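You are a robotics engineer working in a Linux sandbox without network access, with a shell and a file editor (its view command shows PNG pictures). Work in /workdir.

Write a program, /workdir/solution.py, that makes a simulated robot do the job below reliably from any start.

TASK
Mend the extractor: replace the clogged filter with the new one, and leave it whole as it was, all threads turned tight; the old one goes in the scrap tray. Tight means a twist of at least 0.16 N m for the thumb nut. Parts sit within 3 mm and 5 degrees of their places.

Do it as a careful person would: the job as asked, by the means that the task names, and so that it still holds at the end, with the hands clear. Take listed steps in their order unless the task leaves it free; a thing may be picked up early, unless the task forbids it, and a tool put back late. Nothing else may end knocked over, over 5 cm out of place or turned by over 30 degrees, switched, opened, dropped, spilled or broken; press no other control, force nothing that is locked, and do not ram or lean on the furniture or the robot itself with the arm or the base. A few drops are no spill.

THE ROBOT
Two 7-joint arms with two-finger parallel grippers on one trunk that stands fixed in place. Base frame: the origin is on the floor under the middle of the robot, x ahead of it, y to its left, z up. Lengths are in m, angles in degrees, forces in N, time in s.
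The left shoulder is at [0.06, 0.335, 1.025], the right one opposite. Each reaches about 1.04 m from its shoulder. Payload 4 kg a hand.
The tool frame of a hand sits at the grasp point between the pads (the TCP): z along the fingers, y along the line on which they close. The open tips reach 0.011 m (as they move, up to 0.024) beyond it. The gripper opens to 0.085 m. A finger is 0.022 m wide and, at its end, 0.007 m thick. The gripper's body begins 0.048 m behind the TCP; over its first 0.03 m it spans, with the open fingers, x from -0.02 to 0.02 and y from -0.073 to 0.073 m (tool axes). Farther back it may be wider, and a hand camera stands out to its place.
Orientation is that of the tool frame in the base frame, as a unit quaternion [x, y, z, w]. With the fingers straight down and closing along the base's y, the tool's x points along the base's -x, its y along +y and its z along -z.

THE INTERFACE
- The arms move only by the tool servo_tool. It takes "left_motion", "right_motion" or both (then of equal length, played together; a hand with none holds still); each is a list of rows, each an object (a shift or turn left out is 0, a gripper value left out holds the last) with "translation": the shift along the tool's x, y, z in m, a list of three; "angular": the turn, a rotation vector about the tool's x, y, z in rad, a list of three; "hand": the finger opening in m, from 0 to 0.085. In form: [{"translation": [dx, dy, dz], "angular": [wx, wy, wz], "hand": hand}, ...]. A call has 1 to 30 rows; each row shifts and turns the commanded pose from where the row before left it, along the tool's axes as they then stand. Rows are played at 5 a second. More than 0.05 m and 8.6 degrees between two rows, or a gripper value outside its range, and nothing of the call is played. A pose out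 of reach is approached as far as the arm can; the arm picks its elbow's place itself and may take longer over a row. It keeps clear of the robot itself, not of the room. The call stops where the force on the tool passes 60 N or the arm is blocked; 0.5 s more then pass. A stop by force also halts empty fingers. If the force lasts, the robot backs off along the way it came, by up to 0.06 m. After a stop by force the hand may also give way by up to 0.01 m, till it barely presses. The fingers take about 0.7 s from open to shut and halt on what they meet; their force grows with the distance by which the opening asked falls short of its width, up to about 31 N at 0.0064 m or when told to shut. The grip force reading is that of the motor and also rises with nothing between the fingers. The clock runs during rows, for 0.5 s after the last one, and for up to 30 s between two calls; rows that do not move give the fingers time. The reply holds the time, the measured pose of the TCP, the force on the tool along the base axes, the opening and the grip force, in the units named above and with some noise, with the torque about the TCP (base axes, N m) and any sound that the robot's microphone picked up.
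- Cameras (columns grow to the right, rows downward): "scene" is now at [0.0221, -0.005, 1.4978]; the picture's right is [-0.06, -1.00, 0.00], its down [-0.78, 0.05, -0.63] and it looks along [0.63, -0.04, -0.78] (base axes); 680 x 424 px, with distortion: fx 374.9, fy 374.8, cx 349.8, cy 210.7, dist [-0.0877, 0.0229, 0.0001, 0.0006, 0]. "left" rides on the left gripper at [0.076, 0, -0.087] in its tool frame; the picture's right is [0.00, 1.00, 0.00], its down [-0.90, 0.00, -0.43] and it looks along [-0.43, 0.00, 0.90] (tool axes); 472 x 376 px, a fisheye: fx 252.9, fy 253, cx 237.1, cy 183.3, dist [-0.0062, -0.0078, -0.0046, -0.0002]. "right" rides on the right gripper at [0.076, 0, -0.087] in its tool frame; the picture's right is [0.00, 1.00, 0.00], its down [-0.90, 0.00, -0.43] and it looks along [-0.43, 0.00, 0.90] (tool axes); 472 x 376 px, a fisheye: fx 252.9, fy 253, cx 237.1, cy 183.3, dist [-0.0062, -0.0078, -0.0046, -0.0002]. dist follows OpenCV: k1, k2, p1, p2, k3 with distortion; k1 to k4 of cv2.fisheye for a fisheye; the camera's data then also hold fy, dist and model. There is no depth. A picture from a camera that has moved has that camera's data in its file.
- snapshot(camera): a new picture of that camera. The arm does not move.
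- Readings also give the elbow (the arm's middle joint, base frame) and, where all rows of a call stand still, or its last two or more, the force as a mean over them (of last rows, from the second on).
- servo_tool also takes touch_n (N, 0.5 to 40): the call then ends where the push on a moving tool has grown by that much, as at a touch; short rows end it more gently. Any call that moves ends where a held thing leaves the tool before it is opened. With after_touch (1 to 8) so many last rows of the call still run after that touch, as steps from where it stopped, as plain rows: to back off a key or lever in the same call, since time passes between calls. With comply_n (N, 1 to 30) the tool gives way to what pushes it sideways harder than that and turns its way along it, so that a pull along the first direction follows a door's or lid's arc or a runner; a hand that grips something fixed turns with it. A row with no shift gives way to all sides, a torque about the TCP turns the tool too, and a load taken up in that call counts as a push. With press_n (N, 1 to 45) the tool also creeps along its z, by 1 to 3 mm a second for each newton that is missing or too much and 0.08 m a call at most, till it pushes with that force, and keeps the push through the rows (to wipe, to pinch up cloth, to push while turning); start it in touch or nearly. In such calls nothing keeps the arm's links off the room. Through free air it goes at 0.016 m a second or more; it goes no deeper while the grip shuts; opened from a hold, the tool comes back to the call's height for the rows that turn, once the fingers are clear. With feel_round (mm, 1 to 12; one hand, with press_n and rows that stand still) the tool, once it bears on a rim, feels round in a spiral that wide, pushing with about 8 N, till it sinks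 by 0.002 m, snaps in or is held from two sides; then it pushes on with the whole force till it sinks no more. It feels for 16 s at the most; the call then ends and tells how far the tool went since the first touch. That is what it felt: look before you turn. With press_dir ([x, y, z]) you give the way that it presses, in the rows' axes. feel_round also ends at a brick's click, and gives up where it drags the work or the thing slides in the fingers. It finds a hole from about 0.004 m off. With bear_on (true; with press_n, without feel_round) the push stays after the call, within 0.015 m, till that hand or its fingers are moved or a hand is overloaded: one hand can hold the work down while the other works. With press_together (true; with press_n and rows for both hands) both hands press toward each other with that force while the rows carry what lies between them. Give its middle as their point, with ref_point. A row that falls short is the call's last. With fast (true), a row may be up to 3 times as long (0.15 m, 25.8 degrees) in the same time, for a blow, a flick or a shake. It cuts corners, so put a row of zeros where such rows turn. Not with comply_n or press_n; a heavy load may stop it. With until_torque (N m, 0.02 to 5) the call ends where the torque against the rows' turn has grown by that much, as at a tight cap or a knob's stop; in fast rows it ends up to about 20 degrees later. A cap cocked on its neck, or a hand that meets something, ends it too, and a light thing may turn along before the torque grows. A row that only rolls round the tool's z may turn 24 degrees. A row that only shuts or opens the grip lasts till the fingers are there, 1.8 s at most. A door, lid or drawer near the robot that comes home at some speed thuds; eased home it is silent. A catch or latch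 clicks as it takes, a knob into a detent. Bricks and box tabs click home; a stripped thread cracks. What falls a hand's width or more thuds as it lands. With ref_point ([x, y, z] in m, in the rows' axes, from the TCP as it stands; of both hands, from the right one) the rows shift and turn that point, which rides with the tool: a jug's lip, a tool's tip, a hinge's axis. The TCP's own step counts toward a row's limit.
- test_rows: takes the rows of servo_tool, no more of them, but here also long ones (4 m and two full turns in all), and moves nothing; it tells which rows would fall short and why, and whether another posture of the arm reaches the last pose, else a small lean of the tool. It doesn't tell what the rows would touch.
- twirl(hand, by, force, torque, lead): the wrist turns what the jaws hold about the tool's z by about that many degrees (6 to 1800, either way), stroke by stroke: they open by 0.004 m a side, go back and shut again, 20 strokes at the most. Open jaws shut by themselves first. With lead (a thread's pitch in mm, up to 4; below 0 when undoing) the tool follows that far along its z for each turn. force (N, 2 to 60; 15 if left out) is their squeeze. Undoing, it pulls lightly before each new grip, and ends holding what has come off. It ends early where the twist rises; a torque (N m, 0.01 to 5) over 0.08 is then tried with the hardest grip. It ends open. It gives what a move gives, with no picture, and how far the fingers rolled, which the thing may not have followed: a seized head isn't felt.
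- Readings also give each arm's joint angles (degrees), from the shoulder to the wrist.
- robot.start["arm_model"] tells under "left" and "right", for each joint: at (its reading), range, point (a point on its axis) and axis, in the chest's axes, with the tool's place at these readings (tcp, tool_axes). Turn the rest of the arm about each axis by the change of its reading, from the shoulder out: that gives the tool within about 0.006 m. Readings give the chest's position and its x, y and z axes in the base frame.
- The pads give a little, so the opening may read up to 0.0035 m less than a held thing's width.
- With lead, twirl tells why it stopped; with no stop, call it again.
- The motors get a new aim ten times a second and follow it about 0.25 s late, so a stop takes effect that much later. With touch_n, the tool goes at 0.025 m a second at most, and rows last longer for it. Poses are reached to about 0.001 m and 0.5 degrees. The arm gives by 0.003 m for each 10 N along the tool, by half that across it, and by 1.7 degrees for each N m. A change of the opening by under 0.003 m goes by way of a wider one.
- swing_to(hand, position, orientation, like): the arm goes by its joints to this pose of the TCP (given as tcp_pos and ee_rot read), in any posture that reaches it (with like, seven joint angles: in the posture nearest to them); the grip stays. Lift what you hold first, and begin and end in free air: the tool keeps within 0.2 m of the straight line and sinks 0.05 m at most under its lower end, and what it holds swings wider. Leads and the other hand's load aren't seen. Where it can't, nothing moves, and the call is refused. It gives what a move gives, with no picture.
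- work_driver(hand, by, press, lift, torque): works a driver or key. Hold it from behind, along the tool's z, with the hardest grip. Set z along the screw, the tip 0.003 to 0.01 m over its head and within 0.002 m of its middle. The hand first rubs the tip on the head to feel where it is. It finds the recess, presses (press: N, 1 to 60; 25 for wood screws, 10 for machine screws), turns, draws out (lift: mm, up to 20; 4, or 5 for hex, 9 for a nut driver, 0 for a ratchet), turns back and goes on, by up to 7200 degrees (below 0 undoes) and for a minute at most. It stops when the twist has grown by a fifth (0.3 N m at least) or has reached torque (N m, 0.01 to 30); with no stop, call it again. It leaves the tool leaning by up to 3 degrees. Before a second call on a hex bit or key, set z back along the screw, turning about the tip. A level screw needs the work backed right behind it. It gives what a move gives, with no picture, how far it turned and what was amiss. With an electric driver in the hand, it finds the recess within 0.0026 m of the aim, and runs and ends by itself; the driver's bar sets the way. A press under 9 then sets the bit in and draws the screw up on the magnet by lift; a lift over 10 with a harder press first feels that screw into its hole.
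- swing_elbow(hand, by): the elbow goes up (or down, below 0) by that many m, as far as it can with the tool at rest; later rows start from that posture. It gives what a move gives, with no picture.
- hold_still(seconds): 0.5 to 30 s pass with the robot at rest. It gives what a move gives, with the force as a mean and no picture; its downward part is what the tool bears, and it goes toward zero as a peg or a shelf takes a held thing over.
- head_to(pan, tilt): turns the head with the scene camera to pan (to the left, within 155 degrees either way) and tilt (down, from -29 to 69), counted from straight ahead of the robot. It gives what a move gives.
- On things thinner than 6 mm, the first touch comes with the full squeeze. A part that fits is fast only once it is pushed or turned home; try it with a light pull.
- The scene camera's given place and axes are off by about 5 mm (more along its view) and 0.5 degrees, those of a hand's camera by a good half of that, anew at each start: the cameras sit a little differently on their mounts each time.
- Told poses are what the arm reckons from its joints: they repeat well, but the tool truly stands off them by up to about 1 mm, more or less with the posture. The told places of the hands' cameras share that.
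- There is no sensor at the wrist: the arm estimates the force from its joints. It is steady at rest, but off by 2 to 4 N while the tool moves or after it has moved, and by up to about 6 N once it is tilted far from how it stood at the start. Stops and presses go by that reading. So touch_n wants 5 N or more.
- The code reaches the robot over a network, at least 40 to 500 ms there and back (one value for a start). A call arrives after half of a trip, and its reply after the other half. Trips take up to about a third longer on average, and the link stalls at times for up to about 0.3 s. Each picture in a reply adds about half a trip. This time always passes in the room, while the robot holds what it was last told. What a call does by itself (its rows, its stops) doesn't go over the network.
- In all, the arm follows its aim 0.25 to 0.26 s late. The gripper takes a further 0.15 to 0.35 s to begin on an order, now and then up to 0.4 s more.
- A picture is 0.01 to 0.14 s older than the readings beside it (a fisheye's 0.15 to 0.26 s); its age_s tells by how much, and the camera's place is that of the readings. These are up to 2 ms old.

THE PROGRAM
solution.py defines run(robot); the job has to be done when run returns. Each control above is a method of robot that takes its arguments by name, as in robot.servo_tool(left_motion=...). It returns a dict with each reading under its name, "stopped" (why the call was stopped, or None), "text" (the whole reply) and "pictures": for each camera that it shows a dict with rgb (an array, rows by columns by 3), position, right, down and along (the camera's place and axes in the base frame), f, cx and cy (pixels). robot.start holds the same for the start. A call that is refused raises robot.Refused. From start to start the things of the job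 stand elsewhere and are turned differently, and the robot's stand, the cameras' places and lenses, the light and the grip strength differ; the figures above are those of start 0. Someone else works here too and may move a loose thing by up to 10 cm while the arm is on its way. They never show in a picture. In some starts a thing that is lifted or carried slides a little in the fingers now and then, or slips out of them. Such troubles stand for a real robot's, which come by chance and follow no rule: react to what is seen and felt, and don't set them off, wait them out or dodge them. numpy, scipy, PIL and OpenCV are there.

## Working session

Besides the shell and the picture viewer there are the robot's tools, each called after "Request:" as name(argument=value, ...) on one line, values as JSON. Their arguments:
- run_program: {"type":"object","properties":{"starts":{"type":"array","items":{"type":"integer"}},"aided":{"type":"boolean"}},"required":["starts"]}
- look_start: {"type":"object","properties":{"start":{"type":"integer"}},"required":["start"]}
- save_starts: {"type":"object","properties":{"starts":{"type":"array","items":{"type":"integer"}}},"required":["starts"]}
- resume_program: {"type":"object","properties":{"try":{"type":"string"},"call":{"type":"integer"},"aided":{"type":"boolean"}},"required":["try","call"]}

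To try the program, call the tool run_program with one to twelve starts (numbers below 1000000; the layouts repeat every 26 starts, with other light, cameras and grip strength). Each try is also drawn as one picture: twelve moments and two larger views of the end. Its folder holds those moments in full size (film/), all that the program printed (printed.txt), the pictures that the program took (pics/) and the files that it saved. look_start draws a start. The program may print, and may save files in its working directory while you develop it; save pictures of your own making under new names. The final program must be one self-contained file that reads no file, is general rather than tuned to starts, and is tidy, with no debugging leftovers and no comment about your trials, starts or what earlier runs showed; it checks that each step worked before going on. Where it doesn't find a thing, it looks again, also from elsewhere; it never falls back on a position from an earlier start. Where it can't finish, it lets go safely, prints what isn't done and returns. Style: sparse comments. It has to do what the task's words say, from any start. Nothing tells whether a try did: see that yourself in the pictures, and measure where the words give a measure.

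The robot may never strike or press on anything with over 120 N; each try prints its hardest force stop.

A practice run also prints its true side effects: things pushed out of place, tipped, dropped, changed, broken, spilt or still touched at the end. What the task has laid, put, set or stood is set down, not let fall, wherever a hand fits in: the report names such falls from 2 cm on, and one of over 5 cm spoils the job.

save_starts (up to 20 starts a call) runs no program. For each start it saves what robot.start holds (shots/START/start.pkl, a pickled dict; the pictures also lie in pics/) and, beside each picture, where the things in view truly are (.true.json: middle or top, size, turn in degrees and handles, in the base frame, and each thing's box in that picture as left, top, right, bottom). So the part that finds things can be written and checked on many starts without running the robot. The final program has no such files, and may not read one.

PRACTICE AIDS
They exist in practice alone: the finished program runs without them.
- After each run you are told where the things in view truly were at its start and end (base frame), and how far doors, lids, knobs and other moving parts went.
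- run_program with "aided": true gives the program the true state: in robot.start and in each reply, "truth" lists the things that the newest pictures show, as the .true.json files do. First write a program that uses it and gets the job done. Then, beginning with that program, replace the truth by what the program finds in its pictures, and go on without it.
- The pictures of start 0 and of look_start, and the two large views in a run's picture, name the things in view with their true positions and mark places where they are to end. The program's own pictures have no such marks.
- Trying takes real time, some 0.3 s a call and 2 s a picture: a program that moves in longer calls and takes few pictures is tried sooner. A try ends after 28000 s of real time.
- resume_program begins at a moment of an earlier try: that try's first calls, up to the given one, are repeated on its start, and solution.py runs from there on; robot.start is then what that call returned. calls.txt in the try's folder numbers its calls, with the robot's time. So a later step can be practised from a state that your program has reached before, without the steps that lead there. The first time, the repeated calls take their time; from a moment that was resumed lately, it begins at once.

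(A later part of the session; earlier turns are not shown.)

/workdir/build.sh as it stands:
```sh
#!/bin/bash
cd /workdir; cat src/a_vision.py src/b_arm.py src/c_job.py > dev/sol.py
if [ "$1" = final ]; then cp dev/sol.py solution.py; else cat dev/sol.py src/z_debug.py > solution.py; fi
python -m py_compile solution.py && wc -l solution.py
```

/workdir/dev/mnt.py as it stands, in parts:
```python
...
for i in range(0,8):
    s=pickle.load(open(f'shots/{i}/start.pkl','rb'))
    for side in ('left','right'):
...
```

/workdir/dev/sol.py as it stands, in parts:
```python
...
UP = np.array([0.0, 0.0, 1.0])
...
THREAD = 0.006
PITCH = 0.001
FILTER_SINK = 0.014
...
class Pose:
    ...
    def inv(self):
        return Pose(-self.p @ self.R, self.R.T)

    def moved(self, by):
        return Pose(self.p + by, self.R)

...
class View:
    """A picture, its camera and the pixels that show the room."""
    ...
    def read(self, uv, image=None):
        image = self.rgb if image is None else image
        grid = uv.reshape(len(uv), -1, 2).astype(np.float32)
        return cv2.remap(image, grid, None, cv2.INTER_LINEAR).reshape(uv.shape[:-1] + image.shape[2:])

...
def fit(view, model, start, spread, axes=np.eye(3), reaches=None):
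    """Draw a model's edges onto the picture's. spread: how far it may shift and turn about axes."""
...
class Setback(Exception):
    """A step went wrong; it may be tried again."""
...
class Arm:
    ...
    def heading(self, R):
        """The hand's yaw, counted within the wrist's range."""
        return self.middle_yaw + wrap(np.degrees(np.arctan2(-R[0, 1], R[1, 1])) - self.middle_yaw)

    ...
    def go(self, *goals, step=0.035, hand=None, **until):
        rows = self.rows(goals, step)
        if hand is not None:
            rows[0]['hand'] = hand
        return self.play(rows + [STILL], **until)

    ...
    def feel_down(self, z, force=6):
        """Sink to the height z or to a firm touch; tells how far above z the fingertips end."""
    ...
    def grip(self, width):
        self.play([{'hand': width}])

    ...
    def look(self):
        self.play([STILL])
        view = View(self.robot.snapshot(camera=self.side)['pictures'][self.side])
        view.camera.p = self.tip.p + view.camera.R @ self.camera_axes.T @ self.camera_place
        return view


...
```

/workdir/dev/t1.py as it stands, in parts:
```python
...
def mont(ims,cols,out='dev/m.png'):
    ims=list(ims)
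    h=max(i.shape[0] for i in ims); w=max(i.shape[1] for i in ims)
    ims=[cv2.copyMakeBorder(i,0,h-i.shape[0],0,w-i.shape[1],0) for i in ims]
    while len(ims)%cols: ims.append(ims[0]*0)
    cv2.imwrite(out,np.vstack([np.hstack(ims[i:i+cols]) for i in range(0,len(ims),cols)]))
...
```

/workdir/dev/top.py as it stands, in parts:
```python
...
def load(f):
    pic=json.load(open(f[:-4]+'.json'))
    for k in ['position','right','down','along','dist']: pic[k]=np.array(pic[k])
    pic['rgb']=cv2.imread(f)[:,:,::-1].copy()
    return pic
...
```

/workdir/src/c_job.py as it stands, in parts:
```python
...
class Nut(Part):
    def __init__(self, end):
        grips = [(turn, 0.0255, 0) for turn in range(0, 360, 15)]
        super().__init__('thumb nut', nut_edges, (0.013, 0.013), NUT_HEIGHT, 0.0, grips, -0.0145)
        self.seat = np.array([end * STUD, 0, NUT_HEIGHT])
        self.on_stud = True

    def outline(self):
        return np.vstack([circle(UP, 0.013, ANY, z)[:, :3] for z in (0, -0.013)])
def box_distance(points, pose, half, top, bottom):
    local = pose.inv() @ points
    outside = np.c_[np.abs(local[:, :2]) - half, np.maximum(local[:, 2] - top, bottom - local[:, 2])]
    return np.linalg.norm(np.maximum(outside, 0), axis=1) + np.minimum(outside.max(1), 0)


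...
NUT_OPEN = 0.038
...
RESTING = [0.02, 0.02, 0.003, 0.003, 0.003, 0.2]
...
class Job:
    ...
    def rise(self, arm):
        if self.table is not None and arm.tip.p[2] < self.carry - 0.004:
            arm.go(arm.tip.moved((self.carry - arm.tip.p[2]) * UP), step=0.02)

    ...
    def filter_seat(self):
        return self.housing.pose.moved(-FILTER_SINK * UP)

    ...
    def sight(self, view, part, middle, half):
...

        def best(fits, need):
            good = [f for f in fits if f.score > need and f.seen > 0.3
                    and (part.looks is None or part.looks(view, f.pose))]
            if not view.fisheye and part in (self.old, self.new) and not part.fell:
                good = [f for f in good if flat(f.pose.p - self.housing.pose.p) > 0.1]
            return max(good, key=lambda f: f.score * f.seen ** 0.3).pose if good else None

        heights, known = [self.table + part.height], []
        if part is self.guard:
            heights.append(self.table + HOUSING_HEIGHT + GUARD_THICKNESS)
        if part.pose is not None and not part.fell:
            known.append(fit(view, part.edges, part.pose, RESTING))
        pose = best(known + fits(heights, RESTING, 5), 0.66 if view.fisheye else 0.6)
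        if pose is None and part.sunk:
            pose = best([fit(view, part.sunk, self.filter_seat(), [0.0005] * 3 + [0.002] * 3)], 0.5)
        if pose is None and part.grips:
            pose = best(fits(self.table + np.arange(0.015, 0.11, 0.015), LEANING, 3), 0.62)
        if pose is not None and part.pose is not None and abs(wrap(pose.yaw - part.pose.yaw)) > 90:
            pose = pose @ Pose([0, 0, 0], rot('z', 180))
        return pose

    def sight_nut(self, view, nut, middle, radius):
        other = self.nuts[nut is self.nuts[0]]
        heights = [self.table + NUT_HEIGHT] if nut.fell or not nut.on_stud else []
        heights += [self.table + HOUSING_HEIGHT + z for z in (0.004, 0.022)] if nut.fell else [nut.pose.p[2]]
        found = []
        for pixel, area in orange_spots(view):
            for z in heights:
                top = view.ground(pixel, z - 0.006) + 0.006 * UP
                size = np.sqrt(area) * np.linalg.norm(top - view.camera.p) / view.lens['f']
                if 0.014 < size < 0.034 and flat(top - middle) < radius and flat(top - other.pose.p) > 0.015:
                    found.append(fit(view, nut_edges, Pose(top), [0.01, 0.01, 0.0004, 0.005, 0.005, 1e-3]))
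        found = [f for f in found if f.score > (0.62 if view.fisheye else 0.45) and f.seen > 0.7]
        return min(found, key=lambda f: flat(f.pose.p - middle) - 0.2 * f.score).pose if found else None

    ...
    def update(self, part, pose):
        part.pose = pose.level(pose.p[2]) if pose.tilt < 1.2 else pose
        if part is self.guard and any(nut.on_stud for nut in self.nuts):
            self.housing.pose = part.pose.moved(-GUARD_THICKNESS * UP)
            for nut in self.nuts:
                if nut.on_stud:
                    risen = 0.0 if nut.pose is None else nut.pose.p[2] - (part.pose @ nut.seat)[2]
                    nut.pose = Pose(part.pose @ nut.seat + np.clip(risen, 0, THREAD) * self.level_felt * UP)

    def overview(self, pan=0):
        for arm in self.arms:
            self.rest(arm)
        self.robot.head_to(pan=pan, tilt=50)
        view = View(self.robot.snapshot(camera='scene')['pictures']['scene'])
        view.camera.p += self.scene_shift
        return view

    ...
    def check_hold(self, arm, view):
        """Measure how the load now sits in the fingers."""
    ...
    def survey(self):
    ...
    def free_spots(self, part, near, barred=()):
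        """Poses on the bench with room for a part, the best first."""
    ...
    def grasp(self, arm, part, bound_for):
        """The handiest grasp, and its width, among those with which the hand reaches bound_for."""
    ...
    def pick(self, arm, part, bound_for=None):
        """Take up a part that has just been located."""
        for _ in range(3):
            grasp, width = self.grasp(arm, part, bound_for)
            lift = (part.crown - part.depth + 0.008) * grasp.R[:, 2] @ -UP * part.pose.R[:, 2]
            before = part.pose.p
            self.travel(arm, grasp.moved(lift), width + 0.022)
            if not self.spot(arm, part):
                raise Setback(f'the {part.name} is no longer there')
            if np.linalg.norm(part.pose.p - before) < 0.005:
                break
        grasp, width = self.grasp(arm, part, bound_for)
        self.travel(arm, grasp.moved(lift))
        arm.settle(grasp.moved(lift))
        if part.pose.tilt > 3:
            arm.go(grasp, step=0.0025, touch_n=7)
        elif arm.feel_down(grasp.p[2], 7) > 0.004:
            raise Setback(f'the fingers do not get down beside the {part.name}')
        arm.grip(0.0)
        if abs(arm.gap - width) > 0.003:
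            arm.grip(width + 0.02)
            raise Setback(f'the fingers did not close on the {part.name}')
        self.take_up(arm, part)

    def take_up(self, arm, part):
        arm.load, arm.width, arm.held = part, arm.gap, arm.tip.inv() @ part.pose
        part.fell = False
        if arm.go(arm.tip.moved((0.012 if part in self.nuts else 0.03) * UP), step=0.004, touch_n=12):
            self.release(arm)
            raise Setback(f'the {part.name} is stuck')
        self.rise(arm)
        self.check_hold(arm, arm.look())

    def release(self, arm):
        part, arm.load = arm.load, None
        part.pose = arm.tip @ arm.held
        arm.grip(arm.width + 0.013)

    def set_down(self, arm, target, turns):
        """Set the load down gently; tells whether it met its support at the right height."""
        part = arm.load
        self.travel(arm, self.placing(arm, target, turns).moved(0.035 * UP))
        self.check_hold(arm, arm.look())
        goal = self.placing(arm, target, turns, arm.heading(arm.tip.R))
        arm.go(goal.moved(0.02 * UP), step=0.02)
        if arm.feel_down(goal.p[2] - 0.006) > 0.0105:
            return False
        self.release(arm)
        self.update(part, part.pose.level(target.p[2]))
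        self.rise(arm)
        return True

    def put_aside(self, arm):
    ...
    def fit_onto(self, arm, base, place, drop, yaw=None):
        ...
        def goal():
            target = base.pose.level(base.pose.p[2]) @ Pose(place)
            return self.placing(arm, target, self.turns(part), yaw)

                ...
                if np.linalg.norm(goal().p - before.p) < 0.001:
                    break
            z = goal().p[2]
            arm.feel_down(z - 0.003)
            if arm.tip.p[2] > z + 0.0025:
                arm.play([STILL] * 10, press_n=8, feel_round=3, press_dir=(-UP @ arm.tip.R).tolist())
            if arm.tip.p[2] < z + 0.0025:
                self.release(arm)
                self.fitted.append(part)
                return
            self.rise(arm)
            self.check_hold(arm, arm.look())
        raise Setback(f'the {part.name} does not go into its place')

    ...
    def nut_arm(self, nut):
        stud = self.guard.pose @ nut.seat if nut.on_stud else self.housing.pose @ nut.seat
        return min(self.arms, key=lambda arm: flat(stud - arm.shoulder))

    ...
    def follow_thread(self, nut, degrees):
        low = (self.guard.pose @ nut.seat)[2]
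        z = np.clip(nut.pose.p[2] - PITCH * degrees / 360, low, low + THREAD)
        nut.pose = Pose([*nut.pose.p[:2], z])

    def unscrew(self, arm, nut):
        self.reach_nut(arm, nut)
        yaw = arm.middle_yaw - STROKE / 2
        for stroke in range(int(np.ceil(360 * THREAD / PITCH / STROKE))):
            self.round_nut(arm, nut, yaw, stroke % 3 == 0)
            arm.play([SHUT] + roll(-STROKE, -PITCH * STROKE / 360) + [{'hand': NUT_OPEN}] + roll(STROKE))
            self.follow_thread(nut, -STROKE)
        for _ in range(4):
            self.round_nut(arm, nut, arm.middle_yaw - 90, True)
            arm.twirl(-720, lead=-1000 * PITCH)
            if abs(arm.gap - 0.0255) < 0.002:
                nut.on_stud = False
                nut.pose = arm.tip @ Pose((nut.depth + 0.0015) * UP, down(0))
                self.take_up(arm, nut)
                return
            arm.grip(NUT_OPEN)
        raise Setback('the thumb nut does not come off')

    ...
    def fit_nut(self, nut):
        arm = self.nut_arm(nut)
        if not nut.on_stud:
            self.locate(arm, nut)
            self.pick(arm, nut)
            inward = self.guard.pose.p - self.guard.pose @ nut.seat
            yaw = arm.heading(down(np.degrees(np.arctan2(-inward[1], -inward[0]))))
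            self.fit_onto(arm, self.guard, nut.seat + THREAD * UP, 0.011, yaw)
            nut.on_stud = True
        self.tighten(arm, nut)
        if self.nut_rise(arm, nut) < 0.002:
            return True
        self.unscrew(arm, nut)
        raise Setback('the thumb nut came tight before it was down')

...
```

```bash
cd /workdir; python - <<'EOF'
s=open('src/c_job.py').read()
def rep(a,b):
    global s
    assert s.count(a)==1,(s.count(a),a)
    s=s.replace(a,b)
rep("        self.on_stud = True\n\n    def outline","        self.on_stud, self.risen = True, 0.0\n\n    def outline")
rep('''                if nut.on_stud:
                    risen = 0.0 if nut.pose is None else nut.pose.p[2] - (part.pose @ nut.seat)[2]
                    nut.pose = Pose(part.pose @ nut.seat + np.clip(risen, 0, THREAD) * self.level_felt * UP)
''','''                if nut.on_stud:
                    nut.pose = Pose(part.pose @ nut.seat + nut.risen * UP)
''')
rep('''        for nut in self.nuts:
            nut.pose = None
''','')
rep('''        z = np.clip(nut.pose.p[2] - PITCH * degrees / 360, low, low + THREAD)
        nut.pose = Pose([*nut.pose.p[:2], z])
''','''        nut.risen = np.clip(nut.pose.p[2] - low - PITCH * degrees / 360, 0, THREAD)
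        nut.pose = Pose([*nut.pose.p[:2], low + nut.risen])
''')
rep("            nut.on_stud = True\n        self.tighten","            nut.on_stud, nut.risen = True, THREAD\n        self.tighten")
rep("[0.01, 0.01, 0.0004, 0.005, 0.005, 1e-3]","[0.01, 0.01, 0.0008, 0.005, 0.005, 1e-3]")
rep("            lift = (part.crown - part.depth + 0.008) * grasp.R[:, 2] @ -UP * part.pose.R[:, 2]\n","            lift = (part.crown - part.depth + 0.008) * part.pose.R[:, 2]\n")
rep("arm.feel_down(goal.p[2] - 0.006) > 0.0105","arm.feel_down(goal.p[2] - 0.004) > 0.008")
rep('''        self.take_up(arm, part)

    def take_up(self, arm, part):
        arm.load, arm.width, arm.held = part, arm.gap, arm.tip.inv() @ part.pose
        part.fell = False
        if arm.go(arm.tip.moved((0.012 if part in self.nuts else 0.03) * UP), step=0.004, touch_n=12):
            self.release(arm)
            raise Setback(f'the {part.name} is stuck')
        self.rise(arm)
        self.check_hold(arm, arm.look())
''','''        if not self.take_up(arm, part):
            raise Setback(f'the {part.name} is stuck')

    def take_up(self, arm, part):
        """Lift what the fingers have closed on; if it holds fast, leave it."""
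        arm.load, arm.width, arm.held = part, arm.gap, arm.tip.inv() @ part.pose
        part.fell, start = False, arm.tip
        height, force = (0.012, 7) if part in self.nuts else (0.03, 12)
        if arm.go(start.moved(height * UP), step=0.004, touch_n=force):
            arm.feel_down(start.p[2])
            self.release(arm)
            return False
        self.rise(arm)
        self.check_hold(arm, arm.look())
        return True
''')
rep('''                self.take_up(arm, nut)
                return
            arm.grip(NUT_OPEN)
''','''                if self.take_up(arm, nut):
                    return
                nut.on_stud = True
            arm.grip(NUT_OPEN)
''')
rep('''                self.fitted.append(part)
                return
''','''                self.fitted.append(part)
                self.rise(arm)
                return
''')
rep('''        heights, known = [self.table + part.height], []
''','''        if part.sunk and view.fisheye:
            housing = fit(view, housing_edges, self.housing.pose, RESTING)
            seat = housing.pose.moved(-FILTER_SINK * UP)
            if housing.score > 0.6 and best([fit(view, part.sunk, seat, [0.0003] * 3 + [0.001] * 3)], 0.55):
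                self.update(self.housing, housing.pose)
                return self.filter_seat()
        heights, known = [self.table + part.height], []
''')
rep('''        if pose is None and part.sunk:
            pose = best([fit(view, part.sunk, self.filter_seat(), [0.0005] * 3 + [0.002] * 3)], 0.5)
''','')
open('src/c_job.py','w').write(s)
EOF
./build.sh; cat > dev/t6.py <<'EOF'
import sys,pickle,time; sys.path[:0]=['dev']
from sol import *
from t1 import mont
class Fake:
    Refused=RuntimeError
ims=[]
for i in range(26):
    r=Fake(); r.start=pickle.load(open(f'shots/{i}/start.pkl','rb')); j=Job(r)
    j.overview=lambda pan=0: View(r.start['pictures']['scene'])
    try: j.survey()
    except Setback as e: print(i,e); continue
    j.nuts.sort(key=lambda n:-n.pose.p[1]); h=j.housing.pose.p
    j.guard_spot=next(j.free_spots(j.guard,h+[-.1,-.1,0]),None); out=[]
    def aside(arm,part,bound=None):
        g,w=j.grasp(arm,part,bound); arm.load,arm.width,arm.held=part,w,g.inv()@part.pose
        def sd(a,t,turns): part.pose=t; return True
        j.set_down=sd; j.put_aside(arm); arm.load=None
        return '%s %s'%(arm.side[0],np.round((part.pose.p-h)[:2]*1000).astype(int).tolist())
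    try:
        for n in j.nuts: a=j.nut_arm(n); out.append(aside(a,n)); n.on_stud=False
        out.append(aside(j.right,j.guard))
        for part,b in ((j.new,j.filter_seat()),(j.guard,j.housing.pose)):
            g,w=j.grasp(j.right,part,b); out.append('(%d lean %d)'%(j.right.heading(g.R),180-g.tilt))
    except Setback as e: out.append(str(e))
    print(i,*out)
    P,free=j.bench; im=np.repeat(np.uint8(free)[...,None]*120,3,2)
    for p,c in ((j.guard,(255,255,255)),(j.nuts[0],(0,128,255)),(j.nuts[1],(0,128,255))):
        im[(box_distance(P.reshape(-1,3),p.pose,p.half,1,-1)<0).reshape(free.shape)]=c
    ims.append(im[::-1,::-1][20:-10].copy())
mont(ims,6)
EOF
python dev/t6.py
```

```text
1280 solution.py
0 l [-116, 90] r [-44, -142] r [-156, -94] (-134 lean 7) (-90 lean 8)
1 l [-124, 50] r [-44, -142] r [-156, -126] (-47 lean 7) (-90 lean 8)
2 l [-116, 98] r [-116, -62] r [-140, -190] (-5 lean 8) (-90 lean 8)
3 l [-116, 50] r [-116, -94] there is no free place for the guard
4 l [-116, 66] r [-116, -62] r [-140, -190] (-5 lean 8) (-90 lean 8)
5 l [-116, 98] r [-116, -70] r [-124, -198] (-254 lean 7) (-90 lean 8)
6 l [-124, 90] r [4, -142] r [-156, -86] (-148 lean 7) (-90 lean 8)
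7 l [-116, 98] r [-116, -70] r [-124, -198] (-232 lean 8) (-90 lean 8)
8 l [-132, 82] r [-44, -142] r [-156, -102] (-36 lean 8) (-90 lean 8)
9 l [-116, 98] r [-52, -142] r [-156, -86] (-170 lean 7) (-90 lean 8)
10 l [-124, 82] r [-132, -222] r [-156, -94] (-131 lean 7) (-90 lean 8)
11 the extractor, the new filter and the scrap tray are not all to be seen
12 r [-116, -78] r [-124, -14] r [-116, -206] (-80 lean 8) (-90 lean 8)
13 l [-116, 90] r [-156, -166] r [-156, -38] (-107 lean 8) (-90 lean 8)
14 the extractor, the new filter and the scrap tray are not all to be seen
15 l [-116, 74] r [-116, -54] r [-148, -182] (-129 lean 7) (-90 lean 8)
16 the extractor, the new filter and the scrap tray are not all to be seen
17 the extractor, the new filter and the scrap tray are not all to be seen
18 l [-116, 90] r [-140, -254] r [-156, -70] (-129 lean 7) (-90 lean 8)
19 l [-116, 98] r [-44, -142] r [-156, -94] (-116 lean 7) (-90 lean 8)
20 l [-148, 74] r [-148, -182] r [-156, -54] (-34 lean 8) (-90 lean 8)
21 l [-116, 98] r [-156, -198] r [-156, -70] (-34 lean 8) (-90 lean 8)
22 the extractor, the new filter and the scrap tray are not all to be seen
23 l [-116, 98] l [-124, 34] r [-140, -190] (-72 lean 23) (-90 lean 23)
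24 the extractor, the new filter and the scrap tray are not all to be seen
25 r [-116, -78] r [-124, -14] r [-116, -206] (-92 lean 7) (-90 lean 8)
```

View /workdir/dev/m.png

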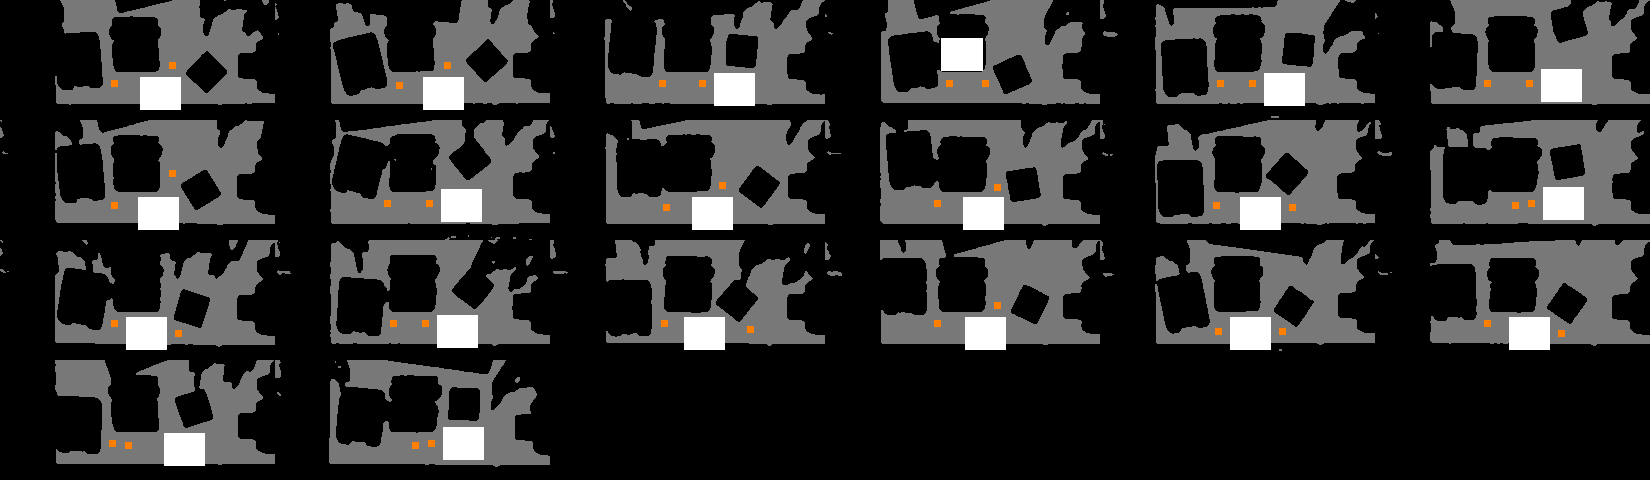

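```bash
cd /workdir; ls; wc -l src/*.py; cat build.sh; cat src/a_vision.py
```

```text
__pycache__
build.sh
dev
pics
runs
shots
solution.py
src
start0
  353 src/a_vision.py
  139 src/b_arm.py
  718 src/c_job.py
   70 src/z_debug.py
 1280 total
#!/bin/bash
cd /workdir; cat src/a_vision.py src/b_arm.py src/c_job.py > dev/sol.py
if [ "$1" = final ]; then cp dev/sol.py solution.py; else cat dev/sol.py src/z_debug.py > solution.py; fi
python -m py_compile solution.py && wc -l solution.py
"""Replace the clogged filter of the fume extractor and put it together again."""
from collections import namedtuple
from copy import copy

import cv2
import numpy as np
from scipy.spatial.transform import Rotation

UP = np.array([0.0, 0.0, 1.0])

# The extractor's measures (m).
HOUSING_HEIGHT = 0.078
GUARD_THICKNESS = 0.004
NUT_HEIGHT = 0.018
STUD = 0.073
THREAD = 0.006
PITCH = 0.001
FILTER_SINK = 0.014
TRAY_DEPTH = 0.026


# ---------------------------------------------------------------- geometry

def rot(axis, degrees):
    return Rotation.from_euler(axis, degrees, degrees=True).as_matrix()


def from_vec(vector):
    return Rotation.from_rotvec(vector).as_matrix()


def to_vec(matrix):
    return Rotation.from_matrix(matrix).as_rotvec()


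def wrap(degrees, period=360):
    return (degrees + period / 2) % period - period / 2


def flat(vector):
    return float(np.hypot(vector[0], vector[1]))


class Pose:
    def __init__(self, p, R=np.eye(3)):
        self.p, self.R = np.array(p, float), R

    def __matmul__(self, other):
        if isinstance(other, Pose):
            return Pose(self @ other.p, self.R @ other.R)
        return np.asarray(other, float) @ self.R.T + self.p

    def inv(self):
        return Pose(-self.p @ self.R, self.R.T)

    def moved(self, by):
        return Pose(self.p + by, self.R)

    def nudged(self, twist):
        return self @ Pose(twist[:3], from_vec(twist[3:]))

    def level(self, z):
        return Pose([self.p[0], self.p[1], z], rot('z', self.yaw))

    @property
    def yaw(self):
        return float(np.degrees(np.arctan2(self.R[1, 0] - self.R[0, 1], self.R[0, 0] + self.R[1, 1])))

    @property
    def tilt(self):
        return float(np.degrees(np.arccos(np.clip(self.R[2, 2], -1, 1))))


# ---------------------------------------------------------------- pictures

class View:
    """A picture, its camera and the pixels that show the room."""

    def __init__(self, picture):
        self.lens = picture
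        self.rgb = np.asarray(picture['rgb'], np.float32)
        axes = np.column_stack([picture[k] for k in ('right', 'down', 'along')])
        self.camera = Pose(picture['position'], Rotation.from_matrix(axes).as_matrix())
        self.fisheye = picture.get('model') == 'fisheye'
        self.open = np.zeros(self.rgb.shape[:2], np.float32)
        self.open[2:-2, 2:-2] = 1

    def without_fingers(self, gap):
        v, u = np.indices(self.open.shape)
        u, v = u - self.lens['cx'], v - self.lens['cy']
        outline = np.interp(np.abs(u) - 1000 * gap, [-9, -8, 24, 50, 92, 200], [140, 17, 17, 62, 67, 127])
        view = copy(self)
        view.open = self.open * ((v < outline) & (np.hypot(u, v) < 268))
        return view

    def without(self, points):
        hull = cv2.convexHull(np.clip(self.project(points), -2000, 2000).astype(np.int32))
        view = copy(self)
        view.open = cv2.polylines(cv2.fillConvexPoly(self.open.copy(), hull, 0), [hull], True, 0, 8)
        return view

    def project(self, points):
        x, y, z = np.moveaxis(self.camera.inv() @ points, -1, 0)
        lens, k = self.lens, self.lens['dist']
        if self.fisheye:
            r = np.hypot(x, y) + 1e-12
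            t = np.minimum(np.arctan2(r, z), 1.45)
            s = t * np.polyval([k[3], k[2], k[1], k[0], 1], t * t) / r
            u, v = x * s, y * s
        else:
            a, b = x / np.maximum(z, 1e-3), y / np.maximum(z, 1e-3)
            r2 = np.minimum(a * a + b * b, 3)
            s = np.polyval([k[4], k[1], k[0], 1], r2)
            u = a * s + 2 * k[2] * a * b + k[3] * (r2 + 2 * a * a)
            v = b * s + 2 * k[3] * a * b + k[2] * (r2 + 2 * b * b)
        return np.stack([lens['cx'] + lens['f'] * u, lens['cy'] + lens['fy'] * v], -1)

    def ground(self, pixel, z):
        """The point at height z that a pixel shows."""
        lens = self.lens
        K = np.array([[lens['f'], 0, lens['cx']], [0, lens['fy'], lens['cy']], [0, 0, 1]])
        undo = cv2.fisheye.undistortPoints if self.fisheye else cv2.undistortPoints
        xy = undo(np.array([[pixel]], float), K, np.array(lens['dist'], float))
        ray = self.camera.R @ np.append(xy, 1)
        return self.camera.p + ray * (z - self.camera.p[2]) / min(ray[2], -1e-3)

    def read(self, uv, image=None):
        image = self.rgb if image is None else image
        grid = uv.reshape(len(uv), -1, 2).astype(np.float32)
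        return cv2.remap(image, grid, None, cv2.INTER_LINEAR).reshape(uv.shape[:-1] + image.shape[2:])

    def shows(self, uv):
        return self.read(uv, self.open) > 0.99

    def colour(self, points):
        uv = self.project(points)
        seen = self.shows(uv)
        return np.median(self.read(uv)[seen], axis=0) + 1 if seen.sum() > 3 else np.full(3, np.nan)

    def plan(self, middle, half, z, cell):
        """The picture as seen from above: ground points, their colours, which are in sight."""
        x, y = (middle[i] + np.arange(-half[i], half[i], cell) for i in (0, 1))
        points = np.stack(np.broadcast_arrays(x[:, None], y[None, :], z), -1)
        uv = self.project(points)
        return points, self.read(uv), self.shows(uv)


# ---------------------------------------------------------------- the parts' edges
# A part's frame has its origin in the middle of its top face, z up and x along the line of the
# studs. Edges run anticlockwise; an edge's key is the way the colour changes from its left to its
# right (zero: any way).

ANY = np.zeros(3)
LIGHTER = np.ones(3) / np.sqrt(3)
REDDER = np.array([1.0, -0.7, -0.3])


def line(a, b, key, step=0.005):
    a, b = np.array(a, float), np.array(b, float)
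    length = np.linalg.norm(b - a)
    n = max(1, round(length / step))
    points = a + np.outer((np.arange(n) + 0.5) / n, b - a)
    return np.hstack([points, np.tile(np.r_[(b - a) / length, key], (n, 1))])


def rectangle(eye, hx, hy, key, depth=0.0, trim=0.004, step=0.005):
    """Outline of a block: where the eye sees a side face, the outline is that face's foot."""
    corners = np.array([[hx, -hy], [hx, hy], [-hx, hy], [-hx, -hy], [hx, -hy]])
    sides = []
    for a, b in zip(corners, corners[1:]):
        t = (b - a) / np.linalg.norm(b - a)
        z = -depth if (eye[:2] - a) @ [t[1], -t[0]] > 0 else 0.0
        sides.append(line([*(a + trim * t), z], [*(b - trim * t), z], key, step))
    return np.vstack(sides)


def circle(eye, radius, key, top=0.0, depth=0.0, n=24):
    angle = 2 * np.pi * np.arange(n) / n
    c, s = np.cos(angle), np.sin(angle)
    facing = eye[0] * c + eye[1] * s > radius
    z = top - depth * (facing if eye[2] > top else ~facing)
    return np.column_stack([radius * c, radius * s, z, -s, c, 0 * c, np.tile(key, (n, 1))])


def shifted(edges, by):
    return edges + np.r_[by, np.zeros(6)]


def guard_edges(eye):
    bar = [line([x, a, 0], [x, b, 0], ANY) for x in (-0.003, 0.003)
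           for a, b in ((-0.055, -0.024), (0.024, 0.055))]
    return np.vstack([rectangle(eye, 0.083, 0.066, ANY), rectangle(eye, 0.0589, 0.0578, ANY),
                      circle(eye, 0.0115, LIGHTER, 0.019, 0.015), *bar])


def closed_extractor_edges(eye):
    tops = [np.array([x, 0, NUT_HEIGHT]) for x in (-STUD, STUD)]
    nuts = [shifted(circle(eye - top, 0.0122, -REDDER, 0.0, 0.0123, 32), top) for top in tops]
    return np.vstack([guard_edges(eye), *nuts])


def housing_edges(eye):
    rim = rectangle(eye, 0.084, 0.068, ANY, trim=0.007, step=0.004)
    beyond = ((eye - rim[:, :3])[:, :2] * rim[:, [4, 3]] * [1, -1]).sum(1) / eye[2]
    recess = shifted(rectangle(eye, 0.0597, 0.0597, LIGHTER), -0.0018 * UP)
    return np.vstack([rim[(beyond < 0) | (beyond > 0.15)], recess])


def bar_edges(key):
    return np.vstack([line([a * s, -0.005 * s, 0], [b * s, -0.005 * s, 0], key, 0.003)
                      for s in (-1, 1) for a, b in ((-0.052, -0.024), (0.024, 0.052))])


def new_filter_edges(eye):
    return np.vstack([rectangle(eye, 0.059, 0.059, LIGHTER, 0.012, step=0.004), bar_edges(LIGHTER)])


def old_filter_edges(eye):
    return np.vstack([rectangle(eye, 0.059, 0.059, ANY, 0.012), bar_edges(-LIGHTER),
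                      rectangle(eye, 0.054, 0.054, LIGHTER, step=0.008)])


def sunk_filter_edges(pleats):
    """A filter down in the housing; pleats is how they differ from its frame."""
    return lambda eye: np.vstack([rectangle(eye, 0.054, 0.054, -pleats, step=0.008), bar_edges(pleats)])


def nut_edges(eye):
    return np.vstack([circle(eye, 0.0122, -REDDER, 0.0, 0.0123, 40), circle(eye, 0.003, REDDER, n=12)])


def tray_edges(eye):
    return rectangle(eye, 0.095, 0.080, -REDDER, 0.02, trim=0.015, step=0.007)


# ---------------------------------------------------------------- finding and fitting

Fit = namedtuple('Fit', 'pose score seen')


def strength(slope, key):
    return np.where(key.any(-1), (slope * key).sum(-1), np.linalg.norm(slope, axis=-1))


def fit(view, model, start, spread, axes=np.eye(3), reaches=None):
    """Draw a model's edges onto the picture's. spread: how far it may shift and turn about axes."""
    reaches = reaches or ((6, 4, 2.5, 2, 1.5) if view.fisheye else (2, 1.5, 1.5))
    frame = np.kron(np.eye(2), start.R.T @ axes)
    pose, prior = start, frame / np.square(spread) @ frame.T
    for reach in reaches:
        edges = model(pose.inv() @ view.camera.p)
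        uv = view.project(pose @ edges[:, :3])
        along = view.project(pose @ (edges[:, :3] + 1e-4 * edges[:, 3:6])) - uv
        along /= np.linalg.norm(along, axis=1, keepdims=True) + 1e-12
        normal = along[:, ::-1] * [-1, 1]
        seen = view.shows(uv + 2 * normal) & view.shows(uv - 2 * normal)
        if seen.sum() < 12:
            return Fit(start, 0.0, 0.0)
        edges, uv, along, normal = edges[seen], uv[seen], along[seen], normal[seen]
        offsets = np.arange(-reach - 1, reach + 1.1, 0.5)
        across = uv[:, None] + offsets[:, None] * normal[:, None]
        profile = sum(view.read(across + k * along[:, None]) for k in (-1.5, -0.5, 0.5, 1.5)) / 4
        slope = strength(profile[:, 2:] - profile[:, :-2], edges[:, None, 6:])
        before, here, after = slope[:, :-2], slope[:, 1:-1], slope[:, 2:]
        peaks = np.where((here >= before) & (here > after), here, 0)
        offsets = offsets[2:-2]
        i = np.arange(len(uv)), np.argmax(peaks / (1 + (offsets / reach) ** 2), axis=1)
        bend = np.minimum(before[i] - 2 * here[i] + after[i], -1e-6)
        miss = offsets[i[1]] + np.clip(0.25 * (before[i] - after[i]) / bend, -0.25, 0.25)
        trust = np.clip((peaks[i] - 2.5) / 7, 0, 1)
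        J = np.column_stack([((view.project(pose.nudged(d) @ edges[:, :3]) - uv) * normal).sum(1)
                             for d in 1e-5 * np.eye(6)]) / 1e-5
        strayed = start.inv() @ pose
        strayed, step = np.r_[strayed.p, to_vec(strayed.R)], np.zeros(6)
        for scale in np.geomspace(reach, reach / 4, 6):
            weight = trust / (1 + ((miss - J @ step) / scale) ** 2)
            step = np.linalg.solve(J.T * weight @ J + prior, J.T * weight @ miss - prior @ strayed)
        pose = pose.nudged(step)
    return Fit(pose, float(np.mean(trust * np.exp(-((miss - J @ step) / 0.9) ** 2))), float(seen.mean()))


def search(view, model, middle, half, z, cell, yaws, count=5):
    """Likely level poses of a model at height z within a rectangle."""
    pad = int(0.135 / cell)
    points, rgb, seen = view.plan(middle, np.add(half, pad * cell), z, cell)
    rgb = cv2.GaussianBlur(rgb, (0, 0), 0.7)
    gx, gy = (cv2.Sobel(rgb, -1, *d, scale=1 / 8) for d in ((0, 1), (1, 0)))
    power = (gx ** 2 + gy ** 2).sum(-1)
    seen = cv2.erode(np.uint8(seen), np.ones((5, 5))) > 0
    maps = {}

    def response(sector, key):
        if (sector, *key) not in maps:
            a = np.radians(10.0 * sector)
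            slope = np.maximum(strength(gx * np.cos(a) + gy * np.sin(a), key), 0)
            match = np.clip((2 * slope ** 2 - power) / (power + 30), 0, 1).astype(np.float32)
            maps[(sector, *key)] = np.where(seen, cv2.dilate(match, np.ones((2, 2))), np.float32(0.3))
        return maps[(sector, *key)]

    h, w = np.array(seen.shape) - 2 * pad
    best, best_yaw = np.zeros((h, w), np.float32), np.zeros((h, w))
    eye = view.camera.p - [middle[0], middle[1], z]
    for yaw in yaws:
        R = rot('z', yaw)
        edges = model(eye @ R)[::2]
        p, t = edges[:, :3] @ R.T, edges[:, 3:6] @ R.T
        cells = np.rint((eye[:2] + (p - eye)[:, :2] * eye[2] / (eye[2] - p[:, 2:])) / cell).astype(int)
        sectors = np.rint(np.degrees(np.arctan2(-t[:, 0], t[:, 1])) / 10).astype(int) % 36
        score = np.zeros((h, w), np.float32)
        for (i, j), sector, key in zip(np.clip(cells + pad, 0, 2 * pad), sectors, edges[:, 6:]):
            score += response(sector, key)[i:i + h, j:j + w]
        best_yaw[score > best] = yaw
        best = np.maximum(best, score)
    poses, near = [], int(0.012 / cell)
    for _ in range(count):
        i, j = np.unravel_index(np.argmax(best), best.shape)
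        poses.append(Pose(points[i + pad, j + pad], rot('z', best_yaw[i, j])))
        best[max(i - near, 0):i + near + 1, max(j - near, 0):j + near + 1] = 0
    return poses


def orange_spots(view):
    r, g, b = np.moveaxis(cv2.GaussianBlur(view.rgb, (0, 0), 0.8), -1, 0)
    orange = (r > 50) & (g < 0.68 * r) & (b < 0.48 * r) & (g - b > 0.13 * (r - b))
    orange = cv2.morphologyEx(np.uint8(orange), cv2.MORPH_OPEN, np.ones((3, 3)))
    _, _, stats, middles = cv2.connectedComponentsWithStats(orange)
    return zip(middles[1:], stats[1:, cv2.CC_STAT_AREA])


def grid(xs, ys, z=0.0):
    return np.array([[x, y, z] for x in xs for y in ys])


def pleats_and_bar(view, pose):
    pleats = grid(np.linspace(-0.045, 0.045, 7), (-0.04, -0.03, -0.02, 0.02, 0.03, 0.04))
    bar = grid(np.outer((-1, 1), np.linspace(0.03, 0.05, 6)).ravel(), [0])
    return view.colour(pose @ pleats), view.colour(pose @ bar)


def looks_new(view, pose):
    pleats, bar = pleats_and_bar(view, pose)
    return pleats[2] > 0.7 * pleats[0] and pleats.sum() > 1.2 * bar.sum()


def looks_clogged(view, pose):
    pleats, bar = pleats_and_bar(view, pose)
    return pleats[2] / pleats[0] < 0.78 * bar[2] / bar[0] and pleats[1] > 0.55 * pleats[0]


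def looks_red(view, pose):
    r, g, b = view.colour(pose @ np.vstack([grid((-0.085, 0.085), np.linspace(-0.06, 0.06, 9)),
                                            grid(np.linspace(-0.07, 0.07, 9), (-0.072, 0.072))]))
    return max(g, b) < 0.6 * r
```

```bash
cd /workdir; cat src/b_arm.py
```

```text
# ---------------------------------------------------------------- an arm
# Poses of a hand are those of its fingertips.

TIP = Pose([0, 0, 0.024])
WRIST = 0.3335
REACH = 0.727
WIDE = 0.085
STILL = {}
SHUT = {'hand': 0.0}


class Setback(Exception):
    """A step went wrong; it may be tried again."""


def down(yaw, lean=0.0):
    """Fingers down; a lean tips the wrist away from the camera's side."""
    return rot('z', yaw) @ rot('y', 180 + lean)


def roll(degrees, sink=0.0):
    n = max(1, int(np.ceil(abs(degrees) / 23.5)))
    return [{'angular': [0, 0, float(np.radians(degrees)) / n], 'translation': [0, 0, sink / n]}] * n


def hand_points(gap):
    """Outermost points of the fingers, the gripper's body and its camera."""
    blocks = [(0, 0.011, gap / 2 + 0.007, 0), (0, 0.011, gap / 2 + 0.014, -0.02),
              (0, 0.018, gap / 2 + 0.035, -0.045), (0, 0.02, 0.073, -0.072),
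              (0, 0.045, 0.06, -0.105), (0.076, 0.024, 0.024, -0.095)]
    return np.vstack([grid((x - hx, x, x + hx), (-hy, 0, hy), z) for x, hx, hy, z in blocks])


class Arm:
    def __init__(self, robot, side):
        self.robot, self.side = robot, side
        self.sign = 1 if side == 'left' else -1
        self.work_yaw, self.middle_yaw = 90 * self.sign, 150 * self.sign
        self.shoulder = np.add(robot.start['chest position'], [0.06, 0.335 * self.sign, 0])
        self.load = self.held = self.width = None
        self.note(robot.start)
        self.camera_axes = self.tip.R.T @ View(robot.start['pictures'][side]).camera.R
        self.camera_place = self.tip.inv() @ robot.start['pictures'][side]['position']

    def note(self, reply):
        turn = Rotation.from_quat(reply[self.side + '_ee_rot']).as_matrix()
        self.tip = Pose(reply[self.side + '_tcp_pos'], turn) @ TIP
        self.gap = reply[self.side + '_finger_gap']
        return reply['stopped']

    def heading(self, R):
        """The hand's yaw, counted within the wrist's range."""
        return self.middle_yaw + wrap(np.degrees(np.arctan2(-R[0, 1], R[1, 1])) - self.middle_yaw)

    def overreach(self, pose):
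        return np.linalg.norm(pose @ [0, 0, -WRIST] - self.shoulder) - REACH

    def drawn_in(self, pose, slack=0.0):
        """The pose, brought toward the shoulder if it is out of reach."""
        out = pose @ [0, 0, -WRIST] - self.shoulder
        excess = flat(out) - np.sqrt((REACH + slack) ** 2 - out[2] ** 2)
        return pose.moved(-max(excess, 0) * out * [1, 1, 0] / flat(out))

    def rows(self, goals, step):
        rows, last = [], self.tip
        for goal in goals:
            start, a, b = last, self.heading(last.R), self.heading(goal.R)
            base = rot('z', -a) @ start.R
            swing = to_vec(base.T @ rot('z', -b) @ goal.R)
            turn = abs(b - a) + np.degrees(np.linalg.norm(swing))
            n = int(np.ceil(max(np.linalg.norm(goal.p - start.p) / step, turn / 8, 1)))
            for t in np.arange(1, n + 1) / n:
                R = rot('z', a + t * (b - a)) @ base @ from_vec(t * swing)
                pose = self.drawn_in(Pose(start.p + t * (goal.p - start.p), R), 0.007)
                change = TIP @ last.inv() @ pose @ TIP.inv()
                rows.append({'translation': change.p.tolist(), 'angular': to_vec(change.R).tolist()})
                last = pose
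        return rows

    def play(self, rows, **until):
        """Play rows. Tells whether a stop that was asked for came; any other is a setback."""
        for i in range(0, len(rows), 30):
            stopped = self.note(self.robot.servo_tool(**{self.side + '_motion': rows[i:i + 30]}, **until))
            if self.load:
                self.check_load(stopped)
            if stopped and not until:
                raise Setback(f'the {self.side} arm was stopped: {stopped}')
            if stopped:
                return True
        return False

    def check_load(self, wait):
        if wait:
            self.note(self.robot.hold_still(seconds=0.6))
        if self.gap < 0.5 * self.width:
            part, self.load = self.load, None
            part.pose, part.fell = self.tip @ self.held, True
            raise Setback(f'the {part.name} slipped out of the fingers')

    def go(self, *goals, step=0.035, hand=None, **until):
        rows = self.rows(goals, step)
        if hand is not None:
            rows[0]['hand'] = hand
        return self.play(rows + [STILL], **until)

    def settle(self, goal):
        """Reach a pose closely. Tiny steps are not followed, so each try ends with a dip."""
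        for _ in range(3):
            miss = goal.p - self.tip.p
            twist = np.degrees(np.linalg.norm(to_vec(self.tip.R.T @ goal.R)))
            if flat(miss) < 0.0004 and abs(miss[2]) < 0.001 and twist < 0.3:
                return
            self.go(goal.moved(0.0025 * UP), goal, step=0.02)
        if np.linalg.norm(goal.p - self.tip.p) > 0.003:
            raise Setback(f'the {self.side} hand does not get where it should')

    def feel_down(self, z, force=6):
        """Sink to the height z or to a firm touch; tells how far above z the fingertips end."""
        for _ in range(3):
            before = self.tip.p[2]
            goal = self.tip.moved((z - before) * UP)
            touched = self.go(goal, step=0.0025, touch_n=force)
            if not touched or self.tip.p[2] - z < 0.0055 or before - self.tip.p[2] < 0.0015:
                break
        return self.tip.p[2] - z

    def grip(self, width):
        self.play([{'hand': width}])

    def twirl(self, by, **options):
        return self.note(self.robot.twirl(hand=self.side, by=by, force=30, **options))

    def look(self):
        self.play([STILL])
        view = View(self.robot.snapshot(camera=self.side)['pictures'][self.side])
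        view.camera.p = self.tip.p + view.camera.R @ self.camera_axes.T @ self.camera_place
        return view
```

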